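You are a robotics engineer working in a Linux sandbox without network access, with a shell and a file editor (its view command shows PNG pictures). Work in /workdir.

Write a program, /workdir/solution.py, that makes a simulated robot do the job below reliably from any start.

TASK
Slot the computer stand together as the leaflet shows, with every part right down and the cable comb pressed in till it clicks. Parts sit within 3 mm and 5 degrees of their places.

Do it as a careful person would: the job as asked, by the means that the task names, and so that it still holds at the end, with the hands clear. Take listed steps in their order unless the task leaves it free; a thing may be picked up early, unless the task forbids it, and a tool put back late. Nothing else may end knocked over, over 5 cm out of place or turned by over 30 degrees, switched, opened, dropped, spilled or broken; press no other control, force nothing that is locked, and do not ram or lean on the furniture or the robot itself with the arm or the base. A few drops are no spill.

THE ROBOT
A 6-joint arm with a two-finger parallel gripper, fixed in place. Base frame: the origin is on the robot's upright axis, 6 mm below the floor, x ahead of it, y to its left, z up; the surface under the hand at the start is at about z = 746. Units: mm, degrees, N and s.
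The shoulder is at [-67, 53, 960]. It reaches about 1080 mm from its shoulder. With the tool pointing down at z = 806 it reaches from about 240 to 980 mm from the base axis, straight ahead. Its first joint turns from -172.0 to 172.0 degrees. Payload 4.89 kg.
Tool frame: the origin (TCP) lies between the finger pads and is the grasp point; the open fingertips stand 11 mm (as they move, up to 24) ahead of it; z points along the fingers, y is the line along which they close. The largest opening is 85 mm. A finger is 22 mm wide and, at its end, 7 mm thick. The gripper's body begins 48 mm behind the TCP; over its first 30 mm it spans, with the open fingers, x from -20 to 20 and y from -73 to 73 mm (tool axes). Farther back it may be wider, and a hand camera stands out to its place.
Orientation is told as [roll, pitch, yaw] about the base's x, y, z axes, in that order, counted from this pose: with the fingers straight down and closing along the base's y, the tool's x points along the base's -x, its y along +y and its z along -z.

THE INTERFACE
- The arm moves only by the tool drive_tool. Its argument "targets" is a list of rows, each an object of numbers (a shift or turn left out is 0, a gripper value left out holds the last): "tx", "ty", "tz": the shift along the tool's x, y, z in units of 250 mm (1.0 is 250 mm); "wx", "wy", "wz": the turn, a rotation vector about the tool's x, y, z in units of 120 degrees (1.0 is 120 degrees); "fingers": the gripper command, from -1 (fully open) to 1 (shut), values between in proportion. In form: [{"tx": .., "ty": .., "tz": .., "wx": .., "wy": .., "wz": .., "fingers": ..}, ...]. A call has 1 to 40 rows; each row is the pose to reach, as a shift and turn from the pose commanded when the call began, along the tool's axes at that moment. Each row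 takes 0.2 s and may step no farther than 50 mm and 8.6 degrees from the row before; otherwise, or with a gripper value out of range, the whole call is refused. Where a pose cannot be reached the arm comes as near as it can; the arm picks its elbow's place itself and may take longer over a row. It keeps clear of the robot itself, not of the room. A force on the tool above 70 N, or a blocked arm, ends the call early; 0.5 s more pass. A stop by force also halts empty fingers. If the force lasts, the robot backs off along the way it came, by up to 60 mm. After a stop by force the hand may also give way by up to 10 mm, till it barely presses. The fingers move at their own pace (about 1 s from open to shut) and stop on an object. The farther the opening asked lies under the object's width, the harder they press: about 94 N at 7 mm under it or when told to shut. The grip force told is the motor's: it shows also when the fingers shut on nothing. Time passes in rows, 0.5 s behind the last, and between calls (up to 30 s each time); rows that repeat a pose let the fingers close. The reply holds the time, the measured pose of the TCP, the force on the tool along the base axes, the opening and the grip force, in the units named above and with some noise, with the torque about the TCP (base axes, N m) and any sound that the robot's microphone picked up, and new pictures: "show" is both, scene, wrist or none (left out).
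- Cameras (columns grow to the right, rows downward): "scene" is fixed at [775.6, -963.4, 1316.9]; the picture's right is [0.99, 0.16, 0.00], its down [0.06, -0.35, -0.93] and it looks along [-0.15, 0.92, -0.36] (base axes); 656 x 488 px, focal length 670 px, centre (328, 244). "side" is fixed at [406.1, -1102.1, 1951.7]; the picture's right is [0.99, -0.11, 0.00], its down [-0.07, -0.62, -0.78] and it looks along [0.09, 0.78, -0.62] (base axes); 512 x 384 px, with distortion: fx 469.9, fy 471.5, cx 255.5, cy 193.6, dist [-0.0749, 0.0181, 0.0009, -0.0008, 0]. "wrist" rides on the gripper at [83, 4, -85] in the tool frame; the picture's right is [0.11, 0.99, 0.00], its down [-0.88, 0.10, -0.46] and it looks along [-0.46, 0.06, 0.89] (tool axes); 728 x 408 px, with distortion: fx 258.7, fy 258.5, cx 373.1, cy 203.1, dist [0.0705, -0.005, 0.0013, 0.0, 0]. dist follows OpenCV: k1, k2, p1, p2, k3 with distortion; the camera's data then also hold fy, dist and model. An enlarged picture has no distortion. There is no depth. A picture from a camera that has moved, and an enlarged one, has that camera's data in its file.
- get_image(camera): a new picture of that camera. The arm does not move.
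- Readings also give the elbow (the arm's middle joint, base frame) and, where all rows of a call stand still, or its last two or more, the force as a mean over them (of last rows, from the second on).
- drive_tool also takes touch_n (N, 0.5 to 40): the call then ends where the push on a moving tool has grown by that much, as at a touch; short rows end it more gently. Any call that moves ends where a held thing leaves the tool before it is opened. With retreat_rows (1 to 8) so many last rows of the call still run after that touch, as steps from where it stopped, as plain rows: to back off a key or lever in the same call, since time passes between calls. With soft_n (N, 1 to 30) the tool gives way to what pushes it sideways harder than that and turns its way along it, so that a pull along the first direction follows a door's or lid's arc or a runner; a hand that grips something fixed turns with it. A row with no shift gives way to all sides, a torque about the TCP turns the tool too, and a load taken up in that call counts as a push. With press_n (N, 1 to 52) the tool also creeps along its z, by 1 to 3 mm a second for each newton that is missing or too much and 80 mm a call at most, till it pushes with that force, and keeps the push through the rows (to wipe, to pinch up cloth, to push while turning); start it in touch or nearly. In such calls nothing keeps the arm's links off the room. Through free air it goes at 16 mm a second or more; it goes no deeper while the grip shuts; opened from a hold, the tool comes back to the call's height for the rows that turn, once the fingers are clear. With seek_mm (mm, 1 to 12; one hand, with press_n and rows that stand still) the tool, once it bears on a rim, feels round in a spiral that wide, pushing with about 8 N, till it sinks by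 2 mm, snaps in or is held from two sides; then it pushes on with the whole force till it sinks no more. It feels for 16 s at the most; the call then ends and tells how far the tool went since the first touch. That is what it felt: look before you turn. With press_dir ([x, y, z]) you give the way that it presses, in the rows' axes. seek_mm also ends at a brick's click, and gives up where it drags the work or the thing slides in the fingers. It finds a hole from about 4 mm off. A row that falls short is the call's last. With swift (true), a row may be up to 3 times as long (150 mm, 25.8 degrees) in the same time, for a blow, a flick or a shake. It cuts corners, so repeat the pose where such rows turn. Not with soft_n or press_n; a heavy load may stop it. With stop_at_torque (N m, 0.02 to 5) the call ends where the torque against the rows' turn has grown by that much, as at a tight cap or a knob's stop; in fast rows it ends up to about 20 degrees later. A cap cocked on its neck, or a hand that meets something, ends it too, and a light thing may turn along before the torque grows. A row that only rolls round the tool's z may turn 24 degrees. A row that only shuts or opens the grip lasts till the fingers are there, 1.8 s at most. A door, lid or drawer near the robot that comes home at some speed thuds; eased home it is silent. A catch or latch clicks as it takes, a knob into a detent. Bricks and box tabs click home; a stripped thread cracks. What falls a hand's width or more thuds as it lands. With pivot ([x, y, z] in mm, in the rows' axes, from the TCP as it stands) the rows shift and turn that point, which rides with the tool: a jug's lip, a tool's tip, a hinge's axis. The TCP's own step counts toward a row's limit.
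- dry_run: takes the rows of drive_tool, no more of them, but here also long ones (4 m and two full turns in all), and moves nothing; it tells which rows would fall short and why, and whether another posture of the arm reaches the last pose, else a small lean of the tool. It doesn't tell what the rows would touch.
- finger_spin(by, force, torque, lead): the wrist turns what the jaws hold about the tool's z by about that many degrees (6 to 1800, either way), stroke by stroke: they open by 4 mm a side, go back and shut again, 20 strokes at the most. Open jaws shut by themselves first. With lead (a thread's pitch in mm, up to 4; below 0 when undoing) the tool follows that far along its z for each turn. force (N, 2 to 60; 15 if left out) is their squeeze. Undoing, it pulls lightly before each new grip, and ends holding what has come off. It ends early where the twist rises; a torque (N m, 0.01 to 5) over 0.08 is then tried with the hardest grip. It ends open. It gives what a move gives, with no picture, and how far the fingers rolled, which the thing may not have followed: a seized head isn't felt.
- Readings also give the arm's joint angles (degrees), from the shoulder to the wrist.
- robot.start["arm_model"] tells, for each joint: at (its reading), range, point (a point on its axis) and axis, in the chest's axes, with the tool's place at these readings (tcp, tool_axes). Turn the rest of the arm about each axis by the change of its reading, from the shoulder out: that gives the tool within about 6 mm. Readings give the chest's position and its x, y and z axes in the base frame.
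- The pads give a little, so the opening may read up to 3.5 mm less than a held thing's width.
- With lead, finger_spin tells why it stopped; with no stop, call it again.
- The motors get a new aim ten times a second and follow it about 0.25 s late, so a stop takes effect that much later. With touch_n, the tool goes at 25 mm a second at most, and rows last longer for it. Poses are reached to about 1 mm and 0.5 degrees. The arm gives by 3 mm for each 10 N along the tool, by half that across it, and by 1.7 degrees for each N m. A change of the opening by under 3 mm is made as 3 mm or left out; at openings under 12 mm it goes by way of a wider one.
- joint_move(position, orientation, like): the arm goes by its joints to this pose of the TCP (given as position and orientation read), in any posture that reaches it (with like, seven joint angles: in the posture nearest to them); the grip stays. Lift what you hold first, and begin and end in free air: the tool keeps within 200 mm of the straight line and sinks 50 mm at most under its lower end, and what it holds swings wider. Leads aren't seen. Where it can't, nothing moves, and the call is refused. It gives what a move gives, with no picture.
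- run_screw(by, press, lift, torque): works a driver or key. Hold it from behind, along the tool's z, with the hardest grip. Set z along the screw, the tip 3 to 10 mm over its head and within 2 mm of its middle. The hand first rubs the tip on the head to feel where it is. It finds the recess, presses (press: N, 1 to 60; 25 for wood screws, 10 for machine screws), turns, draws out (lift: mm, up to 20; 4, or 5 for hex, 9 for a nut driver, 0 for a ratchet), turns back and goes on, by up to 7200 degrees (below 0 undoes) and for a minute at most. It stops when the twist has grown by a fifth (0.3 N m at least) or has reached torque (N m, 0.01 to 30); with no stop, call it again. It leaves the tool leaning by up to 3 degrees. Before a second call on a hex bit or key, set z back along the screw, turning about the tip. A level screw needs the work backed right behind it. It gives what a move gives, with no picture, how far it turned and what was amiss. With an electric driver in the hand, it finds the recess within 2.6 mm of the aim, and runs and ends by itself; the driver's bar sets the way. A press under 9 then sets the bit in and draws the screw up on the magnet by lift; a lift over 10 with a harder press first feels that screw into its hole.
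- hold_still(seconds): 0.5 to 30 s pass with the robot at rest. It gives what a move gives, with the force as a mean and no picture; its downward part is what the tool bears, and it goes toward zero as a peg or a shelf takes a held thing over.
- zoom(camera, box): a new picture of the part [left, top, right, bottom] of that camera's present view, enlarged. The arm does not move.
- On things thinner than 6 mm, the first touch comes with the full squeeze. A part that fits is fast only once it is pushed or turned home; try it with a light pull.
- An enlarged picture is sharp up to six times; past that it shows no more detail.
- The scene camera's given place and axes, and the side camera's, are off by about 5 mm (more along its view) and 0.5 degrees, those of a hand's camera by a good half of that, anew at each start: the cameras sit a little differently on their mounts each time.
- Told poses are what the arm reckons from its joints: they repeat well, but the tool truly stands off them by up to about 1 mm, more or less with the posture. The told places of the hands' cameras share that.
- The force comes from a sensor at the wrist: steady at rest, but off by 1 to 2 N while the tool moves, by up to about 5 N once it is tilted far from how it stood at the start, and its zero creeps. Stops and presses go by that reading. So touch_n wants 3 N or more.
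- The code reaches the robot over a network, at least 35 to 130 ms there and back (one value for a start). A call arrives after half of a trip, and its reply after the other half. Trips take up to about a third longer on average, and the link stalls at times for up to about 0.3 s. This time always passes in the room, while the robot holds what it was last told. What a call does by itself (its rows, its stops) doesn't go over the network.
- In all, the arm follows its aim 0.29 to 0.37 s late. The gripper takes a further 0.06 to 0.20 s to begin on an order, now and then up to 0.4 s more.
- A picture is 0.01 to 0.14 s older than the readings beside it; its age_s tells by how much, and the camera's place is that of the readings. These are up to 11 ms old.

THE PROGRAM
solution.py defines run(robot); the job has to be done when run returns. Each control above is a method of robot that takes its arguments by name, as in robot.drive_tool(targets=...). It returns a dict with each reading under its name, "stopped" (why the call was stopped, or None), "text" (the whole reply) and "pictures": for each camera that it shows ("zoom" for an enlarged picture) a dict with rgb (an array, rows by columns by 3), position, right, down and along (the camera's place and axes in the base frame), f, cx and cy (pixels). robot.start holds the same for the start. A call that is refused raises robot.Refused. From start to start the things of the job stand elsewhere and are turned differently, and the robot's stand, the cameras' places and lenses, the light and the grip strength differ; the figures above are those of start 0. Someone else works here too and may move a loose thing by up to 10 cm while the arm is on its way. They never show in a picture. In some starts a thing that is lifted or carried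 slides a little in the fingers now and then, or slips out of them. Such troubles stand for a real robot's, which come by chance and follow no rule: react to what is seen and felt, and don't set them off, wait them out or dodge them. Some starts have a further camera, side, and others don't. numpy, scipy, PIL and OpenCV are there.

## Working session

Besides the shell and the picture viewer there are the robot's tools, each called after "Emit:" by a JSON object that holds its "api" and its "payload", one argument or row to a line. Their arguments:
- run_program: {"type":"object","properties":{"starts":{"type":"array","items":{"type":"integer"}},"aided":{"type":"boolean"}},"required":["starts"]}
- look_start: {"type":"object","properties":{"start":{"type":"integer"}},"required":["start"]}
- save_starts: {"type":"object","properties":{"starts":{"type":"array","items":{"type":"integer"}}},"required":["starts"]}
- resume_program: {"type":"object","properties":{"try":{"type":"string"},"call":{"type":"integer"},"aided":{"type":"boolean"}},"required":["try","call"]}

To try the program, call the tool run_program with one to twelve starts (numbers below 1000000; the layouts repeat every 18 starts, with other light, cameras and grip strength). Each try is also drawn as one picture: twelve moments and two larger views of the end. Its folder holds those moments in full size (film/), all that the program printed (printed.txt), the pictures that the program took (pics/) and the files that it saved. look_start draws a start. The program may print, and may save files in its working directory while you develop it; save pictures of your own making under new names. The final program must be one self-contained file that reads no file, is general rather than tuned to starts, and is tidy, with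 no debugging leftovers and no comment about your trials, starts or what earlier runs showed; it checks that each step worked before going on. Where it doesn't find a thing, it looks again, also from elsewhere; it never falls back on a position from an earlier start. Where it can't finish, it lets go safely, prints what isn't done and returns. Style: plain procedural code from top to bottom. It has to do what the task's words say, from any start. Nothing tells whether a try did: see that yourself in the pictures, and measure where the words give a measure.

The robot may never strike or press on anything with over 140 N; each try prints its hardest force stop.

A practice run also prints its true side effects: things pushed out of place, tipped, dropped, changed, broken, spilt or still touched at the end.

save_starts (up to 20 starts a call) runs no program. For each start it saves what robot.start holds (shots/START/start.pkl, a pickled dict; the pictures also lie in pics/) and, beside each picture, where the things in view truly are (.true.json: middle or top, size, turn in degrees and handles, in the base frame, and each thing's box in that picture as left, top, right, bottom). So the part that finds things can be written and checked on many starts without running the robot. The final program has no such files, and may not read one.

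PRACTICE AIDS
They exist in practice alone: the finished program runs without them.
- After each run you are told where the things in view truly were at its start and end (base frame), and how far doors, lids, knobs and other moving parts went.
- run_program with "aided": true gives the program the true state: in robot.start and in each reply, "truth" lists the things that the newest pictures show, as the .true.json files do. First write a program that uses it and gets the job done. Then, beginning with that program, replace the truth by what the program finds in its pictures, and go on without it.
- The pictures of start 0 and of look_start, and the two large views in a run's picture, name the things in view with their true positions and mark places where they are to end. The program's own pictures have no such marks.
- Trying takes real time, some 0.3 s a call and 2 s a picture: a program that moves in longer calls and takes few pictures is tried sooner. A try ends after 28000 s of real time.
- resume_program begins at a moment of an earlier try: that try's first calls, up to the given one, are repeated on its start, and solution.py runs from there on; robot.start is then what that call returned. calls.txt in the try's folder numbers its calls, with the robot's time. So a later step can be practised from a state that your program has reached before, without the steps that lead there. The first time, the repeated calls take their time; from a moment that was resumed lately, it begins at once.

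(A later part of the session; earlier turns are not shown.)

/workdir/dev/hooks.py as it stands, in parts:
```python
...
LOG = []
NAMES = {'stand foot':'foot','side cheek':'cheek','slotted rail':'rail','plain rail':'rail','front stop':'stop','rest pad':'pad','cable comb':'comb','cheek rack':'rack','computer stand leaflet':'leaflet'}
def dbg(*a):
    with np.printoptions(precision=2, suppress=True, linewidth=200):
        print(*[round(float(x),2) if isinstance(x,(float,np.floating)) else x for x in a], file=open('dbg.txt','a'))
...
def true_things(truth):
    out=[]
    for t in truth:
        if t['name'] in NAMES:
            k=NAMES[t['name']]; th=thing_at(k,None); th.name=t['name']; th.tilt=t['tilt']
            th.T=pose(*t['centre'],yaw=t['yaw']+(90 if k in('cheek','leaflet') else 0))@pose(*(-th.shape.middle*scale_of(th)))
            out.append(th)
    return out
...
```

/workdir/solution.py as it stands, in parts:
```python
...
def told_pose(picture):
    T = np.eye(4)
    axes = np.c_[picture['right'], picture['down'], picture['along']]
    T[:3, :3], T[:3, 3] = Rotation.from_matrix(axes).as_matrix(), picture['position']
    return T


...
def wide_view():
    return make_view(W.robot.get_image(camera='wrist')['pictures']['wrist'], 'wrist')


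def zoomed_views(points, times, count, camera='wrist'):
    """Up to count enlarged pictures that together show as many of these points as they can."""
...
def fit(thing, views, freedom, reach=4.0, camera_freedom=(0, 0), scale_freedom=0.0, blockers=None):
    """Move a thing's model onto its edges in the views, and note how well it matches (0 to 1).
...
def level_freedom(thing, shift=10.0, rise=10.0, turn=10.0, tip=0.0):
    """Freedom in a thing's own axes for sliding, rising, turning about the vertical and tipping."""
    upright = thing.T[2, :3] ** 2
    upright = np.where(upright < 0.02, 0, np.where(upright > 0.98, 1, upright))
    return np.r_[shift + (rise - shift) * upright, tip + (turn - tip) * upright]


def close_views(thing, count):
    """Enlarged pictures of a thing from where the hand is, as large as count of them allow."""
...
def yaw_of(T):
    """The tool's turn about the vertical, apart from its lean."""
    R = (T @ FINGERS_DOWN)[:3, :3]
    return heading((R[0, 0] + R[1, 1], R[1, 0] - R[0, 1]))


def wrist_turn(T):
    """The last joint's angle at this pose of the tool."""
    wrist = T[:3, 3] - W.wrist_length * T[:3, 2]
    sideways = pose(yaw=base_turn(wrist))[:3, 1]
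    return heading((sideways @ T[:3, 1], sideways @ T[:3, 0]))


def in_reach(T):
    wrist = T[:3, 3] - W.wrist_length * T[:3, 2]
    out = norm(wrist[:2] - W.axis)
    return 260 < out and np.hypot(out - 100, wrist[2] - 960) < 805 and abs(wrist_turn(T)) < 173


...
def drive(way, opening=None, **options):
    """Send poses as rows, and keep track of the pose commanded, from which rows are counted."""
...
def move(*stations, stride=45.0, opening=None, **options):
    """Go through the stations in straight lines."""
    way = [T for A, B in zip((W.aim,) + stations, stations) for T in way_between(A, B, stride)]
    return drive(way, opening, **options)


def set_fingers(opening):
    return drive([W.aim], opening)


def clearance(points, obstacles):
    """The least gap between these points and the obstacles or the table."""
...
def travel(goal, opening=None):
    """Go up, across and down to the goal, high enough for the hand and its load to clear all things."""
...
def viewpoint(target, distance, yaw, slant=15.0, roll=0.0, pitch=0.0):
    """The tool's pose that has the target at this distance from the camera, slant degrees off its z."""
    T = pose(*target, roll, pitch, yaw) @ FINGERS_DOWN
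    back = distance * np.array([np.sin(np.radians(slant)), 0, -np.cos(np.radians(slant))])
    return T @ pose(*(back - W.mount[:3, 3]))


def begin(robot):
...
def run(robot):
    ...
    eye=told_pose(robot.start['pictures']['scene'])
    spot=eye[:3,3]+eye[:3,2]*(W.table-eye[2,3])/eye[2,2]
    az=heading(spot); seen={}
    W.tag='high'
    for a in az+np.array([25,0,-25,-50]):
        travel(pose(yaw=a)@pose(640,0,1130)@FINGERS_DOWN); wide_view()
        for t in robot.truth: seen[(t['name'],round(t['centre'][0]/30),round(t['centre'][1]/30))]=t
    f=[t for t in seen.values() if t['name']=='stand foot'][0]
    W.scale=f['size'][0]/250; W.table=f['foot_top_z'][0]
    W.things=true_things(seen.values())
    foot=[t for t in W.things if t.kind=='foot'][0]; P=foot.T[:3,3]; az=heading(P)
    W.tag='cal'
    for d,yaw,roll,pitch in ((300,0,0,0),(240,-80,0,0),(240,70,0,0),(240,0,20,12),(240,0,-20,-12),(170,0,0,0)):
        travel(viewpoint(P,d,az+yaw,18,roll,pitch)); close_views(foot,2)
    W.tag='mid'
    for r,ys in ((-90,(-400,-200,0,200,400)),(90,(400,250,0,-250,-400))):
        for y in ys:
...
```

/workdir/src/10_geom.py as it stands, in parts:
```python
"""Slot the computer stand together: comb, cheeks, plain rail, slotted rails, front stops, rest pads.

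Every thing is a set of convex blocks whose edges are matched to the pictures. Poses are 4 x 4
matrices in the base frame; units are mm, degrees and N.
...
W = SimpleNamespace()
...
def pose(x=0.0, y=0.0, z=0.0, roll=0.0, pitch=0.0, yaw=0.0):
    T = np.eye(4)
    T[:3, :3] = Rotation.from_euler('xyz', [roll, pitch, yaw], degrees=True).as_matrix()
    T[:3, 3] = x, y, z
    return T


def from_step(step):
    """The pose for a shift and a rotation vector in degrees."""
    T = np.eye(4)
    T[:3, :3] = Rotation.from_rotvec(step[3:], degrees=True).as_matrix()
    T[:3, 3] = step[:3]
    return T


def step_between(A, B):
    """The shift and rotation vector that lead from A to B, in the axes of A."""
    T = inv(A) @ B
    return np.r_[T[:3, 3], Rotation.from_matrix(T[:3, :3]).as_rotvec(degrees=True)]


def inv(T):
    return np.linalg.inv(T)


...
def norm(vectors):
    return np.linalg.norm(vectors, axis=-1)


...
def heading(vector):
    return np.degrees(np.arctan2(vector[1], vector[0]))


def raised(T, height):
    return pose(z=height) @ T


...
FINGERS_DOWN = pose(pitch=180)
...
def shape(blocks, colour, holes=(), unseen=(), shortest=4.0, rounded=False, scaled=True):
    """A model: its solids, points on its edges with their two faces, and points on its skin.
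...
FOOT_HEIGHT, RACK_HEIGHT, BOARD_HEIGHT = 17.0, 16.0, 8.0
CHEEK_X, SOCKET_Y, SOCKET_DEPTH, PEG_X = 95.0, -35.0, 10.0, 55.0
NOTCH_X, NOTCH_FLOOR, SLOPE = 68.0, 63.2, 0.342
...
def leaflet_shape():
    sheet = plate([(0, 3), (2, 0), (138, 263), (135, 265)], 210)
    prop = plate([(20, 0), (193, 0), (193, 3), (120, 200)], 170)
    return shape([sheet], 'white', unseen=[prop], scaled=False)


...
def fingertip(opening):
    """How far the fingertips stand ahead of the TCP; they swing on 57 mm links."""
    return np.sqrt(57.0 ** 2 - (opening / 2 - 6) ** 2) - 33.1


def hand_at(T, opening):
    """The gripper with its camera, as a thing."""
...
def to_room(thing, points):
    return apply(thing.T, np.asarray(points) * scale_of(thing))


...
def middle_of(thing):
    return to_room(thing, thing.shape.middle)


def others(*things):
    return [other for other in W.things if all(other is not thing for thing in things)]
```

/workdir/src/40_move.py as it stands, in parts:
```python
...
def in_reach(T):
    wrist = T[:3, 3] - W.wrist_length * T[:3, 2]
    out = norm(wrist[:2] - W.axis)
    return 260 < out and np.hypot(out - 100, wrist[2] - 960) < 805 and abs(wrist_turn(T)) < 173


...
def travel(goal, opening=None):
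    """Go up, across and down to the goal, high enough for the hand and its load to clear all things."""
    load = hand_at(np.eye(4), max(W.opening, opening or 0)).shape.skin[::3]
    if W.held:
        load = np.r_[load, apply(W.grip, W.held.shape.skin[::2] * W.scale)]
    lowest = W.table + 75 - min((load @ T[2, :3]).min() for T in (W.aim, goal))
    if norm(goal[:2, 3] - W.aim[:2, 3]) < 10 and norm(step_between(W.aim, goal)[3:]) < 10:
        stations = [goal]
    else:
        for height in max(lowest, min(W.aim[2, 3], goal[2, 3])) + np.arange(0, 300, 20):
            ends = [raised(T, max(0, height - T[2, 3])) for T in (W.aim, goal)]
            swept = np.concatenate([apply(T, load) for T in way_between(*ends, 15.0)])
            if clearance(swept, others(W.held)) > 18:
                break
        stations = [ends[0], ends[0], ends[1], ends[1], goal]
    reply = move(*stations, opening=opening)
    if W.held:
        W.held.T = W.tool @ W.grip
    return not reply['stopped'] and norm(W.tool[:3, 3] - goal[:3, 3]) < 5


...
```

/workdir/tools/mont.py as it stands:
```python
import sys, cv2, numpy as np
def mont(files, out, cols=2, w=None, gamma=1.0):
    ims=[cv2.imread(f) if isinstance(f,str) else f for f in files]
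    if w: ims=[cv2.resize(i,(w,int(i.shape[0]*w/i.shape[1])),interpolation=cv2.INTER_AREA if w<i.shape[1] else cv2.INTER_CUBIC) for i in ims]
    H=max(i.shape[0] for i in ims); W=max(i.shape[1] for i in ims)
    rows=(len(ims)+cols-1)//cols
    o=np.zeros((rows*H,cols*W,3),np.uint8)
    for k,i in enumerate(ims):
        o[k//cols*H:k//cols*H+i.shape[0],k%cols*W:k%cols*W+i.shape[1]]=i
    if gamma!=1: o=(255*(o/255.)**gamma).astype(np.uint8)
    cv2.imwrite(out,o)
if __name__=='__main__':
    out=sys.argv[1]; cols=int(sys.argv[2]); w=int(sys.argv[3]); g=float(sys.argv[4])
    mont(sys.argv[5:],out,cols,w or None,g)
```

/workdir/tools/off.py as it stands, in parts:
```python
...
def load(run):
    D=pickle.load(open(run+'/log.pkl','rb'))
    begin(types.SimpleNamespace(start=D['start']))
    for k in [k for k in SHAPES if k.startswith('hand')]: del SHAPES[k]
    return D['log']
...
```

View /workdir/v/a.png

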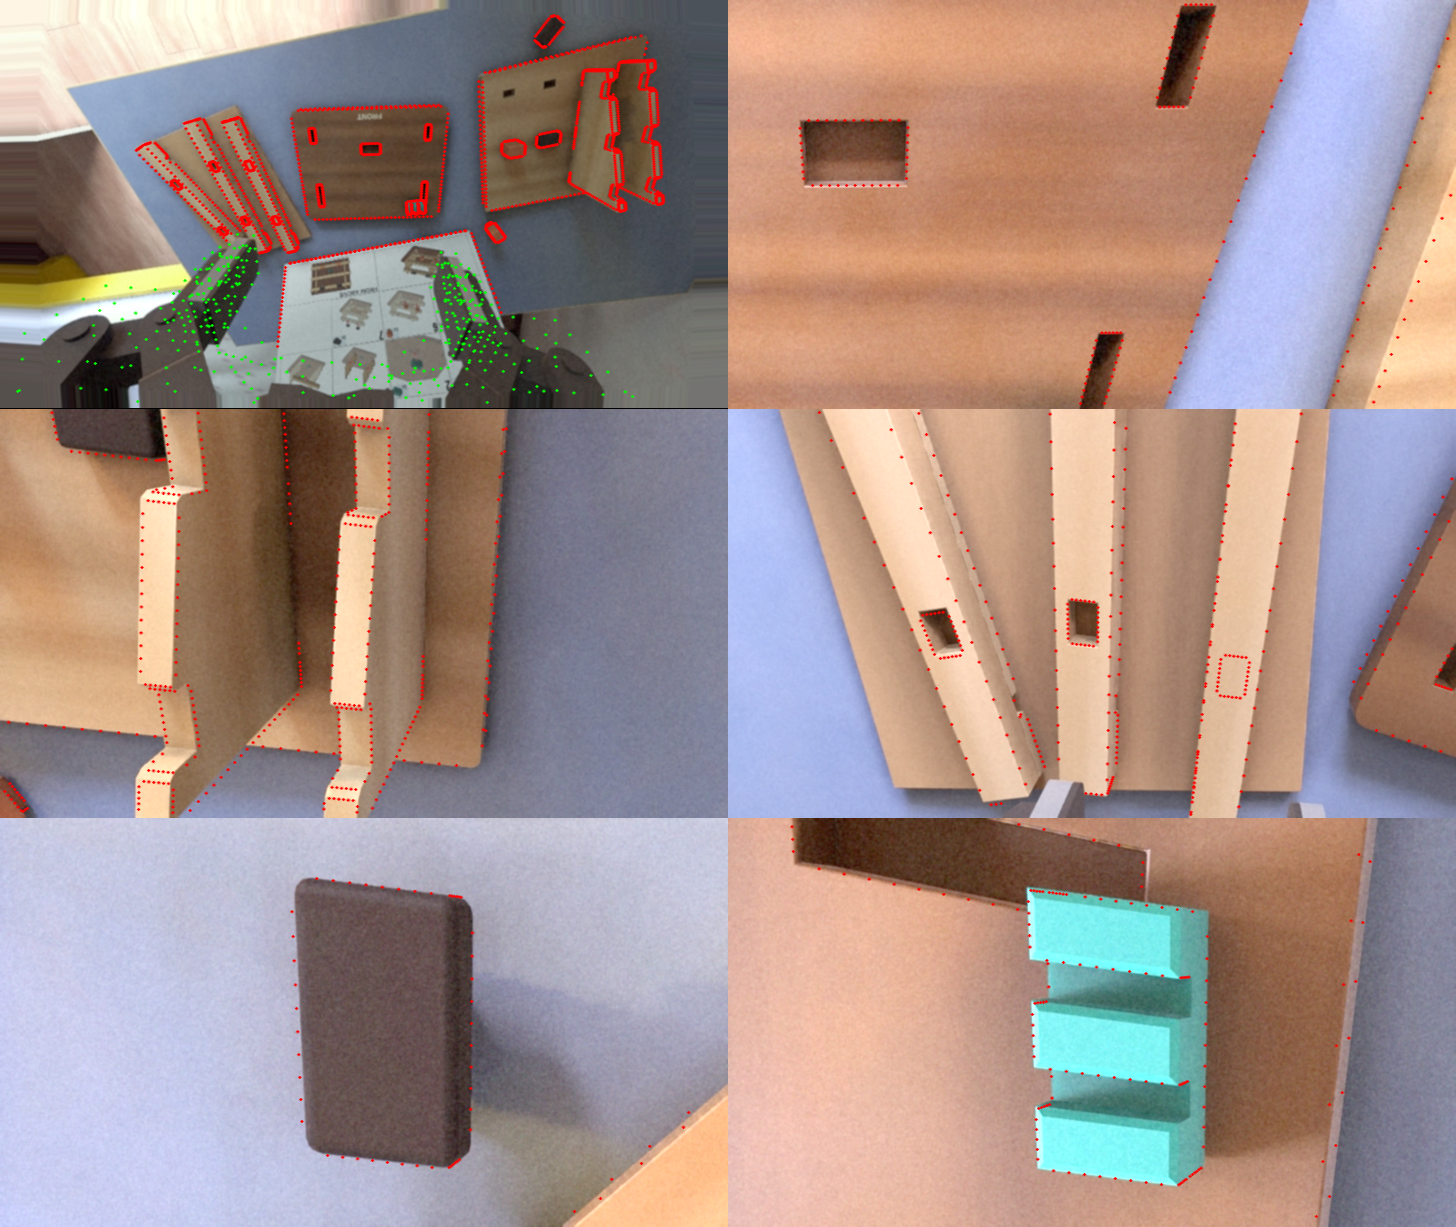

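```bash
cd /workdir; sed -i 's/plate(\[(0, 3), (2, 0), (138, 263), (135, 265)\], 210)/plate([(0, 1.5), (2.6, 0), (154.6, 263.5), (152, 265)], 210)/' src/10_geom.py
cat > dev/aided.py <<'E'
GRIPS={'comb':(0,12.5,18),'cheek':(8,46,9),'rail':(0,-15,20),'stop':(0,12,20),'pad':(0,2.5,20)}
ENGAGE={'comb':10,'cheek':11,'rail':24,'stop':10,'pad':10}
def look_at(t,yaw,opening=None):
    M=middle_of(t); big=t.shape.radius>50; vs=[]
    for T in (viewpoint(M,230 if big else 200,yaw,5)@pose(y=50),viewpoint(M,230 if big else 200,yaw,24)):
        for k in range(10):
            if in_reach(T) and clearance(to_room(hand_at(T,85),hand_at(T,85).shape.skin),W.things)>20: break
            T[:2,3]*=0.99; T[2,3]+=10
        travel(T,opening); vs+=close_views(t,2 if big else 1)
    T0=t.T; m=fit(t,vs,level_freedom(t),4); dbg('look',t.kind,m,t.holes,step_between(T0,t.T)); return m
def inhand(t,tag):
    t.T=W.tool@W.grip; T0=t.T; W.tag=tag+' '+t.kind
    vs=close_views(t,2 if t.shape.radius>50 else 1)
    m=fit(t,vs,[6,.3,6,.5,8,.5],4); d=step_between(T0,t.T)
    tr=[u for u in true_things(W.robot.truth) if u.kind==t.kind]
    u=min(tr,key=lambda u:norm(middle_of(u)-middle_of(t))) if tr else None
    t.T=T0
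    dbg('  ',tag,m,d,'true',None if u is None else (T0[:3,:3].T@(middle_of(u)-middle_of(t)),u.tilt))
    return d
def do(t,base,local,sym=True):
    s=W.scale; x,z,w=GRIPS[t.kind]
    opts=[]
    for flip in (0,180):
        G=pose(x*s,0,z*s+fingertip(w*s),yaw=flip)@FINGERS_DOWN
        for turn in ((0,180) if sym else (0,)):
            L=local@pose(yaw=turn); a,b=t.T@G,base.T@L@G
            if in_reach(a) and in_reach(b): opts.append((abs(wrist_turn(a))+abs(wrist_turn(b))+(500 if flip and not sym else 0),G,L))
    _,G,L=min(opts,key=lambda o:o[0])
    W.tag=t.kind; op=w*s+14
    for k in range(3):
        if look_at(t,yaw_of(t.T@G),op)>0.55: break
        travel(raised(W.aim,100)); wide_view(); T0=t.T
        t.T=min([u for u in true_things(W.robot.truth) if u.name==t.name],key=lambda u:norm(middle_of(u)-middle_of(t))).T; dbg('MOVED',step_between(T0,t.T))
    A=t.T@G; h=hand_at(A,op); dbg('  clear',clearance(to_room(h,h.shape.skin),others(t)))
    travel(raised(A,45)); r=move(A,stride=5,touch_n=6)
    set_fingers(0); W.held=t; W.grip=inv(W.tool)@t.T
    g=step_between(inv(G),W.grip); dbg('  grip',g,W.opening,r['stopped'],W.force); W.grip=inv(G)@from_step(g*[1,0,1,0,1,0])
    inhand(t,'grip')
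    move(raised(W.aim,16),stride=6)
    goal=lambda: base.T@L@inv(W.grip)
    travel(raised(goal(),ENGAGE[t.kind]*s+25))
    W.tag='base'; T0=base.T; m=fit(base,close_views(base,3),level_freedom(base,rise=.5),4); dbg('  base',m,base.holes,step_between(T0,base.T))
    inhand(t,'hover'); W.tag='scene '+t.kind; zoomed_views(np.r_[to_room(t,t.shape.points)],5,2 if t.shape.radius>50 else 1,'scene')
    if W.opening<5: dbg('LOST'); W.held=None; set_fingers(85); travel(raised(W.aim,150)); wide_view(); dbg(W.robot.truth); return False
    move(raised(goal(),ENGAGE[t.kind]*s+4),stride=8)
    r=move(raised(goal(),-4),stride=3,touch_n=10); dbg('  touch',step_between(base.T@L,W.tool@W.grip),W.force,bool(r['stopped']))
    for f in ((25,52) if t.kind=='comb' else (20,)):
        r=drive([W.aim]*6,press_n=f); dbg('  press',step_between(base.T@L,W.tool@W.grip),W.force,[l for l in r['text'].split('\n') if 'click' in l or 'sound' in l])
    drive([W.aim]*4,press_n=2)
    set_fingers(op); W.held=None; t.T=base.T@L
    move(raised(W.aim,60),stride=15)
    W.tag='check'; T0=t.T; m=fit(t,close_views(t,2 if t.shape.radius>50 else 1),[2,2,5,2,2,2],3); dbg('  check',m,step_between(T0,t.T)); 
    if t.kind!='rail': t.T=T0
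    return True
def run(robot):
    begin(robot)
    eye=told_pose(robot.start['pictures']['scene'])
    spot=eye[:3,3]+eye[:3,2]*(W.table-eye[2,3])/eye[2,2]
    az=heading(spot); seen=[]
    def note():
        for t in robot.truth:
            if not any(u['name']==t['name'] and norm(np.subtract(u['centre'],t['centre']))<10 for u in seen): seen.append(t)
    W.tag='high'
    for a in az+np.array([25,0,-25,-50]):
        travel(pose(yaw=a)@pose(640,0,1130)@FINGERS_DOWN); wide_view(); note()
    f=[t for t in seen if t['name']=='stand foot'][-1]
    W.scale=f['size'][0]/250; W.table=f['foot_top_z'][0]
    W.things=true_things(seen)
    foot=[t for t in W.things if t.kind=='foot'][-1]; P=foot.T[:3,3]; az=heading(P)
    W.tag='cal'; vs=[]
    for d,yaw,roll,pitch in ((300,0,0,0),(240,-80,0,0),(240,70,0,0),(240,0,20,12),(240,0,-20,-12),(170,0,0,0)):
        travel(viewpoint(P,d,az+yaw,18,roll,pitch)); vs+=close_views(foot,2)
    for r in (6,2): m=fit(foot,vs,[10,10,10,0,0,5],r,(4,.5),.05)
    dbg('cal',m,foot.holes,W.scale); W.mount=W.mount
    W.tag='mid'
    for r,ys in ((-90,(-400,-200,0,200,400)),(90,(400,250,0,-250,-400))):
        for y in ys:
            T=pose(*P[:2],W.table+270,yaw=az)@pose(r,y)@FINGERS_DOWN
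            while not in_reach(T) or clearance(to_room(hand_at(T,85),hand_at(T,85).shape.skin),W.things)<30: T[:2,3]*=0.98
            travel(T); wide_view(); note()
    W.things=[foot]+[t for t in true_things(seen) if t.kind!='foot']; dbg([t.name for t in W.things])
    N=lambda n:[t for t in W.things if t.name==n]; s=W.scale
    jobs=[(N('cable comb')[0],foot,pose(0,SOCKET_Y*s,-SOCKET_DEPTH*s))] if not N('cable comb')[0].tilt else []
    ch=sorted(N('side cheek'),key=lambda t:norm(t.T[:3,3]-P))
    jobs+=[(c,foot,pose(x*s,yaw=90),False) for c,x in zip(ch,(95,-95))]
    rails=N('plain rail')[:1]+N('slotted rail')
    jobs+=[(r,foot,pose(0,y*s,(NOTCH_FLOOR+16+SLOPE*y)*s)) for r,y in zip(rails,(0,-68,68))]
    jobs+=[(t,rails[1],pose(x*s)) for t,x in zip(N('front stop'),(55,-55))]+[(t,rails[2],pose(x*s)) for t,x in zip(N('rest pad'),(55,-55))]
    for j in jobs:
        if not do(*j): break
    travel(raised(W.aim,100))
E
cat src/*.py dev/aided.py dev/hooks.py > solution.py
```

```text
(no output)
```

Emit:
{"api": "run_program", "payload": {
  "starts": [1,3],
  "aided": true
}}

```text
start 1: the program crashed; ended at 286 s after 248 calls; force stops 0; side effects: none; picture: runs/010_start1/film.png
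truly, at the start (base frame, mm): stand foot middle [603.0, 426.0, 739.0], turned -73.0 degrees; side cheek middle [380.0, 729.0, 794.0], turned -68.0 degrees; side cheek middle [399.0, 683.0, 794.0], turned -68.0 degrees; slotted rail middle [794.0, 148.0, 750.0], turned -152.0 degrees; plain rail middle [754.0, 208.0, 750.0], turned -157.0 degrees; slotted rail middle [758.0, 261.0, 750.0], turned 18.0 degrees; front stop middle [408.0, 401.0, 751.0], turned -12.0 degrees; front stop middle [440.0, 581.0, 757.0], turned 112.0 degrees; rest pad middle [577.0, 803.0, 742.0], turned -123.0 degrees; rest pad middle [418.0, 637.0, 748.0], turned 112.0 degrees; cable comb middle [609.0, 595.0, 741.0], turned -99.0 degrees; cheek rack middle [412.0, 651.0, 739.0], turned -68.0 degrees
truly, at the end (base frame, mm): stand foot middle [604.0, 426.0, 739.0], turned -73.0 degrees; side cheek middle [576.0, 517.0, 795.0], turned -73.0 degrees; side cheek middle [632.0, 336.0, 795.0], turned -73.0 degrees; slotted rail middle [530.0, 435.0, 800.0], turned -73.0 degrees; plain rail middle [604.0, 427.0, 815.0], turned -73.0 degrees; slotted rail middle [669.0, 446.0, 838.0], turned 107.0 degrees; front stop middle [556.0, 354.0, 832.0], turned 108.0 degrees; front stop middle [523.0, 458.0, 832.0], turned 107.0 degrees; rest pad middle [577.0, 803.0, 742.0], turned -123.0 degrees; rest pad middle [418.0, 637.0, 748.0], turned 112.0 degrees; cable comb middle [570.0, 416.0, 751.0], turned -73.0 degrees; cheek rack middle [412.0, 651.0, 739.0], turned -68.0 degrees; computer stand leaflet middle [885.0, 573.0, 863.0], turned -48.0 degrees; rail board middle [775.0, 211.0, 735.0], turned -65.0 degrees
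truly, parts that move: door lever turns from 0 (shut) to 40 (open) degrees: -0 at the start, -0 to -0 on the way, -0 at the end
Traceback (most recent call last):
  File "solution.py", line 685, in run
    try: _run(spy)
         ~~~~^^^^^
  File "solution.py", line 646, in run
    if not do(*j): break
           ~~^^^^
  File "solution.py", line 584, in do
    _,G,L=min(opts,key=lambda o:o[0])
          ~~~^^^^^^^^^^^^^^^^^^^^^^^^
ValueError: min() iterable argument is empty

start 3: the program ran to its end; ended at 348 s after 292 calls; force stops 0; side effects: none; picture: runs/010_start3/film.png
truly, at the start (base frame, mm): stand foot middle [546.0, 414.0, 742.0], turned -48.0 degrees; side cheek middle [228.0, 664.0, 797.0], turned -43.0 degrees; side cheek middle [264.0, 631.0, 797.0], turned -43.0 degrees; slotted rail middle [703.0, 215.0, 754.0], turned -145.0 degrees; plain rail middle [652.0, 244.0, 754.0], turned -146.0 degrees; slotted rail middle [744.0, 145.0, 754.0], turned -142.0 degrees; front stop middle [455.0, 752.0, 753.0], turned -5.0 degrees; front stop middle [344.0, 556.0, 759.0], turned 137.0 degrees; rest pad middle [325.0, 345.0, 745.0], turned 159.0 degrees; rest pad middle [301.0, 597.0, 750.0], turned 137.0 degrees; cable comb middle [360.0, 459.0, 744.0], turned 38.0 degrees; rail board middle [700.0, 205.0, 738.0], turned -47.0 degrees
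truly, at the end (base frame, mm): stand foot middle [546.0, 414.0, 742.0], turned -48.0 degrees; side cheek middle [483.0, 485.0, 798.0], turned -48.0 degrees; side cheek middle [609.0, 344.0, 798.0], turned -48.0 degrees; slotted rail middle [496.0, 370.0, 794.0], turned 132.0 degrees; plain rail middle [546.0, 415.0, 817.0], turned 132.0 degrees; slotted rail middle [597.0, 460.0, 840.0], turned 132.0 degrees; front stop middle [459.0, 410.0, 816.0], turned -48.0 degrees; front stop middle [532.0, 329.0, 816.0], turned -48.0 degrees; rest pad middle [560.0, 501.0, 853.0], turned 132.0 degrees; rest pad middle [633.0, 419.0, 853.0], turned -48.0 degrees; cable comb middle [520.0, 391.0, 754.0], turned -48.0 degrees; computer stand leaflet middle [724.0, 629.0, 866.0], turned -49.0 degrees; rail board middle [700.0, 205.0, 738.0], turned -47.0 degrees
```

```bash
cd /workdir; cat runs/010_start1/dbg.txt | tr -s ' '; tail -3 runs/010_start3/dbg.txt
```

```text
cal 0.91 0.81 1.0
['stand foot', 'side cheek', 'side cheek', 'slotted rail', 'plain rail', 'slotted rail', 'front stop', 'front stop', 'rest pad', 'rest pad', 'cable comb', 'cheek rack', 'computer stand leaflet']
look comb 0.8 0.0 [-0.92 1.09 -2.04 -0. 0. -0.22]
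 clear 11.27
 grip [ 0.57 0.22 -0.33 -0. 0.1 -0.22] 17.9 None [ 0.17 -0.34 0.59]
 grip 0.95 [ 0.53 0.27 1.37 -0.09 -0.79 0.15] true (array([ 0.92, -0.87, 2.04]), 0)
 base 0.89 0.83 [-0.37 0.01 -0.04 -0. -0. -0.06]
 hover 0.95 [ 1. 0.19 1.75 -0.09 -0.8 0.07] true (array([ 0.09, -0.32, 1.94]), 0)
 touch [-0.49 -0.15 1.94 0.1 0. 0.16] [-0.5 -0.6 -0.2] True
 press [-0.42 -0.15 1.94 0.1 -0.1 0.16] [-5.17 -3.62 20.25] []
 press [-0.52 -0.12 1.94 0.1 -0.1 0.16] [-11.74 -7.15 46.78] []
 check 0.92 [ 1.02 0.24 4.44 0.18 -0.58 0.11]
look cheek 0.72 0.0 [ 0.42 -0.28 1.74 -0. 0. 0.23]
 clear 4.97
 grip [-0.22 0.34 0.67 -0. 0. -0.07] 9.1 None [ 0.28 -0.64 0.03]
 grip 0.85 [-3.09 -0.03 -1.65 0.05 2.94 -0. ] true (array([-0.42, 0.61, -1.74]), 0)
 base 0.94 0.86 [ 0.59 -0.32 0.08 -0. 0. 0.07]
 hover 0.85 [-2.97 0.05 -1.64 -0.05 2.92 0.01] true (array([ 0.14, 0.37, -1.37]), 0)
 touch [ 0.32 -0.23 2.06 0. -0.1 0.09] [ 0.7 -0.5 -0.7] True
 press [ 0.54 -0.26 2.05 0. -0.2 0.09] [-4.59 -2. 16.7 ] []
 check 0.82 [ 0.62 -0.34 -0.04 0.09 -0.09 0.39]
look cheek 0.85 0.0 [ 1.68 -0.31 0.16 0. 0. 0.2 ]
 clear 45.72
 grip [ 0.1 -0.77 0.32 -0.1 0.2 0.2 ] 8.8 None [ 0.05 -0.26 -0.12]
 grip 0.88 [-3.68 -0.15 0.16 0.12 2.8 0.49] true (array([-1.68, -0.38, -0.16]), 0)
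 base 0.8 0.68 [-0.24 1.85 0.18 0. -0. 0.15]
 hover 0.89 [-3.94 -0.1 -0.07 0.09 2.84 0.41] true (array([-1.3 , 0.49, 0.03]), 0)
 touch [-0.23 0.11 0.32 0. 0. -0.07] [-0.3 -0.5 1.2] True
 press [ 0.05 0.21 0.29 -0. -0.2 -0.07] [-3.58 -2.89 15.84] []
 check 0.79 [ 0.01 -0.13 0.38 0. -0.68 0.19]
look rail 0.93 0.0 [-0.08 0.49 0.14 0. -0. 0.35]
 clear 8.08
 grip [0.47 0.06 0.02 0.2 0.1 0.05] 20.0 None [ 0.23 -0.54 -0.42]
 grip 0.93 [-0. 0.06 -0.89 0. 0.07 0.04] true (array([ 0.08, -0.39, -0.15]), 0)
 base 0.9 0.77 [ 0.14 -0.6 -0.52 -0. 0. -0.03]
 hover 0.88 [-0.01 0.15 -4.03 0.01 0.54 0.43] true (array([-1.45, -0.79, -3.14]), 0)
 touch [ 0.57 -0.32 10.46 -0. -0. -0.04] [ 0.3 0.6 -0.5] True
 press [-0.02 -0.25 3.66 -0.1 -0.1 -0.14] [-2.54 -2.5 11.82] []
 check 0.94 [ 0.4 -0.22 1.1 0.24 -0.1 0.15]
look rail 0.96 0.82 [-0.29 0.44 -0.08 0. -0. 0.39]
 clear 16.9
 grip [-0.04 0.23 -0.2 0.1 -0.2 0.09] 20.0 None [0.26 0.06 0.13]
 grip 0.93 [-0. 0.25 -0.98 0.01 0.1 0.73] true (array([-30.6 , -0.6 , 0.08]), 0)
 base 0.94 0.75 [-0.84 -0.17 0.09 0. -0. 0.18]
 hover 0.81 [-14.39 -0.34 -1.47 -0.01 -2.27 0.5 ] true (array([-30.66, -1.22, -0.52]), 2)
 touch [-0.37 -0.33 12.01 0. 0.8 -0.22] [ 0. -0.1 1. ] True
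 press [-0.25 0.02 9.62 0. 1.4 -0.12] [-4.32 -4.42 15.46] []
 check 0.85 [-0. -0.39 8.14 -0.03 0.22 0.14]
look rail 0.94 0.82 [ 0.54 -0.91 -0.13 0. 0. 0.52]
 clear 16.85
 grip [-0.61 0.15 -0.45 0.3 0. -0.18] 20.0 None [ 0.41 -0.04 -0.16]
 grip 0.93 [ 0.33 -0.15 -0.82 0.01 0.04 0.08] true (array([-0.52, 1.13, 0.13]), 0)
 base 0.87 0.71 [ 1.31 0.15 0.01 -0. 0. 0.08]
 hover 0.87 [ 0.55 0.36 -1.08 -0.01 -0.22 -0. ] true (array([0.52, 1.17, 0.53]), 0)
 touch [ 0.18 -0.11 0.62 -0.1 0.1 -0.1 ] [0.4 0.2 0. ] True
 press [ 0.12 -0.32 0.62 -0.2 0.1 -0.1 ] [-3.38 -1.76 16.1 ] []
 check 0.94 [ 0.11 0.04 -0.25 0.02 -0.16 0.02]
look stop 0.91 0.0 [ 1.39 -0.49 -0.82 -0. -0. 0.43]
 clear 22.13
 grip [-0.52 -0.25 -0.07 0. 0.2 0.13] 20.0 None [ 0.13 0.24 -0.32]
 grip 0.73 [-1.85 0.08 2.46 -0.11 -3.18 -0.03] true (array([-1.39, 0.24, 0.82]), 0)
 base 0.7 0.01 [-0.4 0.01 -0.17 0. 0. -0.17]
 hover 0.83 [ 0.16 -0.28 -0.87 0.16 -0.16 0.15] true (array([-0.57, 0.37, -0.27]), 0)
 touch [-0.09 -0.58 10.89 -0.03 -0.08 0.21] [ 0. -0.9 0.3] True
 press [-0.06 -0.93 10.79 -0.13 0.22 0.11] [-2.39 -1.91 16.89] []
 check 0.58 [-0.04 -0.63 3.6 -0.48 -0.24 2.53]
look stop 0.86 0.0 [ 0.49 -0.99 -2.12 -0. -0. 0.51]
 clear 10.87
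 grip [ 0.1 -0.34 -0.16 -0.2 0.1 0.21] 20.0 None [-0.02 -0.04 -0.45]
 grip 0.83 [-2.3 -0.47 3.32 0.46 -2.33 0.12] true (array([-0.49, 0.7 , 2.11]), 0)
 base 0.93 0.0 [ 0. 0.41 -0.03 0. 0. 0.01]
 hover 0.89 [-0.36 -0.17 1.12 -0.12 -0.2 0.14] true (array([-0.57, 0.59, 2.52]), 0)
 touch [ 0.12 0.59 9.01 -0.03 0.02 -0.21] [ 0. -0.9 0.1] True
 press [ 0.19 0.15 8.91 -0.03 0.02 -0.21] [-3.64 -1.86 17.23] []
 check 0.56 [ 1.45 -0.47 -0.85 -2.29 0.4 0.53]
Traceback (most recent call last):
 File "solution.py", line 685, in run
 try: _run(spy)
 ~~~~^^^^^
 File "solution.py", line 646, in run
 if not do(*j): break
 ~~^^^^
 File "solution.py", line 584, in do
 _,G,L=min(opts,key=lambda o:o[0])
 ~~~^^^^^^^^^^^^^^^^^^^^^^^^
ValueError: min() iterable argument is empty

real 266.25 robot 261.26 pics 122 calls 248
  press [-0.01  0.35 -0.3  -0.11  0.2   0.01] [-2.91 -2.43 17.7 ] []
  check 0.93 [ 0.13  0.47 -1.38 -0.49 -0.08  0.47]
real 333.48 robot 328.15 pics 135 calls 292
```

```bash
cd /workdir; grep -n -i -e click -e sound -e heard runs/010_start*/moves.txt | cut -c1-330; sed -n '23,32p' runs/010_start3/moves.txt | cut -c1-250; head -12 runs/010_start3/dbg.txt | tail -10| tr -s ' '; python3 - <<'E'
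exec(open('/workdir/tools/off.py').read())
L=load('runs/010_start1')
for e in L:
    if 150<e['n']<172: print(e['n'],e['tag'],e['tool'][:3,3],[(t['centre'],t['yaw']) for t in e['truth'] if t['name']=='slotted rail'])
E
awk '$1>=156 && $1<=175' runs/010_start1/moves.txt | cut -c1-250
```

```text
runs/010_start1/moves.txt:30:64 83.4 drive_tool 6 {'touch_n': 10} [569.9, 417.0, 775.5] [-0.1, 0.1, 107.3] F [-0.5, -0.6, -0.2] [0.08, 0.17, 0.03] w 17.9 40.6 j7 -79.7 ['heard: snap', "stopped in row 6: the force on the tool changed by as much as was asked; the commanded pose now lies on the row's line, as far along as the tool 
runs/010_start3/moves.txt:31:65 85.2 drive_tool 6 {'press_n': 25} [519.8, 391.0, 778.0] [0.1, 0.0, -48.2] F [-5.7, -3.8, 25.2] [-0.1, 0.28, -0.05] w 18.0 76.6 j7 75.7 ['heard: snap']
50 69.6 drive_tool 6 {} [358.2, 454.2, 840.8] [-0.2, 0.0, 37.8] F [0.8, -0.1, -0.6] [0.02, 0.11, 0.0] w 31.9 0.0 j7 4.7 []
52 70.6 drive_tool 1 {} [360.6, 458.9, 813.0] [0.0, 0.0, 38.3] F [0.0, -0.5, 0.0] [0.08, 0.01, 0.02] w 31.9 0.1 j7 4.4 []
53 73.3 drive_tool 10 {'touch_n': 6} [360.0, 459.1, 767.7] [0.1, 0.0, 38.2] F [0.4, -0.7, -0.1] [0.1, 0.06, 0.01] w 31.9 0.1 j7 4.4 []
54 74.7 drive_tool 1 {} [359.9, 459.1, 767.8] [0.1, 0.0, 38.2] F [0.5, -0.6, 0.0] [0.09, 0.07, 0.02] w 18.0 77.1 j7 4.4 []
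56 76.1 drive_tool 3 {} [359.8, 459.0, 783.8] [0.1, 0.0, 38.2] F [1.1, -0.2, -1.8] [0.04, 0.17, -0.02] w 18.0 76.6 j7 4.4 []
57 79.9 drive_tool 16 {} [519.6, 391.5, 811.0] [0.0, 0.0, -48.1] F [0.4, -0.3, -0.1] [0.03, 0.06, 0.01] w 18.0 76.6 j7 75.6 []
63 81.6 drive_tool 3 {} [519.5, 391.5, 789.9] [0.0, 0.0, -48.0] F [1.0, 0.4, -0.2] [-0.06, 0.15, 0.02] w 18.0 76.7 j7 75.6 []
64 83.3 drive_tool 6 {'touch_n': 10} [519.8, 391.2, 779.4] [0.0, 0.0, -48.0] F [0.9, -0.7, 0.1] [0.07, 0.1, 0.01] w 18.0 77.1 j7 75.6 ["stopped in row 6: the force on the tool changed by as much as was asked; the commanded pose now lies on the row's 
65 85.2 drive_tool 6 {'press_n': 25} [519.8, 391.0, 778.0] [0.1, 0.0, -48.2] F [-5.7, -3.8, 25.2] [-0.1, 0.28, -0.05] w 18.0 76.6 j7 75.7 ['heard: snap']
66 87.0 drive_tool 6 {'press_n': 52} [519.8, 391.0, 778.0] [0.1, 0.0, -48.2] F [-11.5, -7.3, 51.6] [-0.17, 0.5, -0.07] w 18.0 76.6 j7 75.7 []
look comb 0.83 0.0 [ 0.23 -0.29 -2.43 -0. -0. 0.36]
 clear 8.06
 grip [ 0.25 -0.49 0.08 -0.1 0. 0.16] 18.0 None [ 0.5 -0.62 0.1 ]
 grip 0.94 [-0.53 0.22 1.83 -0.2 0.53 -0.05] true (array([-0.23, -0.18, 2.43]), 0)
 base 0.81 0.95 [-0.05 -0.1 -0.31 0. -0. -0.01]
 hover 0.95 [-0.53 -0.15 1.75 -0.06 1. 0.17] true (array([-0.28, -0.78, 2.23]), 0)
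 touch [ 0.1 0.34 3.34 -0. 0. 0.12] [ 0.9 -0.7 0.1] True
 press [ 0.25 0.27 1.94 0.1 0. -0.08] [-3.32 -3.65 20.04] []
 press [ 0.25 0.27 1.94 0.1 0. -0.08] [-10.58 -6.66 47.09] []
 check 0.92 [-0.82 0.48 4.25 0.28 1.46 0.03]
151 check [604.2 426.4 897.3] [([794.0, 148.0, 750.0], -152.0), ([758.0, 261.0, 750.0], 18.0)]
153 rail [825.2 223.6 895. ] [([794.0, 148.0, 750.0], -152.0), ([758.0, 261.0, 750.0], 18.0)]
154 rail [825.2 223.6 895. ] [([794.0, 148.0, 750.0], -152.0), ([758.0, 261.0, 750.0], 18.0)]
156 rail [784.  144.8 877.1] [([794.0, 148.0, 750.0], -152.0), ([758.0, 261.0, 750.0], 18.0)]
157 rail [784.  144.8 877.1] [([794.0, 148.0, 750.0], -152.0), ([758.0, 261.0, 750.0], 18.0)]
161 grip rail [794.3 147.9 770.9] [([821.0, 163.0, 750.0], -151.0), ([758.0, 261.0, 750.0], 18.0)]
162 grip rail [794.3 147.9 770.9] [([821.0, 163.0, 750.0], -151.0), ([758.0, 261.0, 750.0], 18.0)]
165 base [540.3 406.1 859.6] [([530.0, 435.0, 837.0], -73.0), ([758.0, 261.0, 750.0], 18.0)]
166 base [540.3 406.1 859.6] [([530.0, 435.0, 837.0], -73.0), ([758.0, 261.0, 750.0], 18.0)]
167 base [540.3 406.1 859.6] [([530.0, 435.0, 837.0], -73.0), ([758.0, 261.0, 750.0], 18.0)]
168 hover rail [540.3 406.1 859.6] [([530.0, 435.0, 837.0], -73.0), ([758.0, 261.0, 750.0], 18.0)]
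169 hover rail [540.3 406.1 859.6] [([530.0, 435.0, 838.0], -73.0), ([758.0, 261.0, 750.0], 18.0)]
170 scene rail [540.3 406.1 859.6] [([530.0, 435.0, 838.0], -73.0), ([758.0, 261.0, 750.0], 18.0)]
158 183.9 drive_tool 6 {} [794.6, 147.9, 815.3] [0.0, -0.2, 28.3] F [0.5, -0.1, -0.2] [0.0, 0.08, 0.02] w 33.9 0.0 j7 -27.2 []
159 186.5 drive_tool 9 {'touch_n': 6} [794.4, 147.9, 770.6] [0.0, -0.2, 28.3] F [0.5, 0.0, 0.0] [0.01, 0.06, 0.01] w 33.9 0.0 j7 -27.2 []
160 187.8 drive_tool 1 {} [794.3, 147.9, 770.9] [0.1, -0.2, 28.3] F [0.1, 0.1, -0.1] [0.04, -0.02, 0.03] w 20.0 40.7 j7 -27.2 []
163 189.3 drive_tool 3 {} [794.5, 148.0, 786.0] [0.0, -0.2, 28.3] F [-0.3, -0.1, -1.4] [0.02, -0.02, 0.0] w 20.0 40.8 j7 -27.2 []
164 193.5 drive_tool 17 {} [540.3, 406.1, 859.6] [0.2, 0.0, 107.2] F [0.1, 0.0, -1.5] [-0.02, 0.03, 0.02] w 20.0 40.7 j7 -79.3 []
171 195.4 drive_tool 3 {} [539.4, 405.9, 839.4] [0.0, -0.5, 107.7] F [0.2, -0.3, -0.8] [0.02, 0.03, 0.02] w 20.0 40.8 j7 -79.9 []
172 197.8 drive_tool 11 {'touch_n': 10} [539.4, 406.5, 823.5] [0.0, -1.0, 107.3] F [0.0, -0.1, 1.0] [0.23, 0.12, 0.01] w 20.0 40.9 j7 -79.7 ["stopped in row 9: the force on the tool changed by as much as was asked; the commanded pose now lies on the 
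173 199.7 drive_tool 6 {'press_n': 20} [539.8, 406.4, 821.1] [0.0, -1.6, 107.4] F [-4.9, -4.9, 20.4] [0.7, 0.35, 0.0] w 20.0 40.9 j7 -80.1 []
174 201.2 drive_tool 4 {'press_n': 2} [540.0, 406.8, 822.3] [0.1, -0.9, 107.4] F [-0.9, -0.3, 3.1] [0.33, 0.06, 0.0] w 20.0 40.7 j7 -79.7 []
175 202.5 drive_tool 1 {} [539.5, 406.9, 821.3] [-0.2, -0.2, 107.4] F [0.1, -0.3, -0.5] [0.05, 0.02, 0.01] w 34.4 0.0 j7 -79.5 []
```

```bash
cd /workdir
python3 - <<'E'
import re
p='src/10_geom.py'; s=open(p).read(); s=s.replace("95.0, -35.0, 10.0, 55.0","95.0, -35.0, 6.0, 55.0"); open(p,'w').write(s)
p='src/40_move.py'; s=open(p).read()
s=s.replace("reply = move(*stations, opening=opening)","reply = move(*stations, goal, goal, opening=opening)")
s=s.replace("np.hypot(out - 100, wrist[2] - 960) < 805","np.hypot(np.sqrt(out**2-134**2) - 100, wrist[2] - 960) < 808")
open(p,'w').write(s)
p='dev/aided.py'; s=open(p).read()
s=s.replace("'comb':(0,12.5,18)","'comb':(0,9,18)").replace("ENGAGE={'comb':10","ENGAGE={'comb':6")
s=s.replace("    _,G,L=min(opts","    if not opts: dbg('NOREACH'); return True\n    _,G,L=min(opts").replace("if 'click' in l or 'sound' in l","if 'heard' in l")
s=s.replace("    dbg('cal',m,foot.holes,W.scale); W.mount=W.mount","    dbg('cal',m,foot.holes,W.scale); W.tag='scal'; zoomed_views(to_room(foot,foot.shape.points),5,3,'scene')")
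s=s.replace("travel(raised(A,45)); r=move(A,stride=5,touch_n=6)","travel(raised(A,45)); W.tag='low '+t.kind; wide_view(); r=move(A,stride=5,touch_n=6); W.tag='at '+t.kind; wide_view()")
open(p,'w').write(s)
E
cat src/*.py dev/aided.py dev/hooks.py > solution.py
```

```text
(no output)
```

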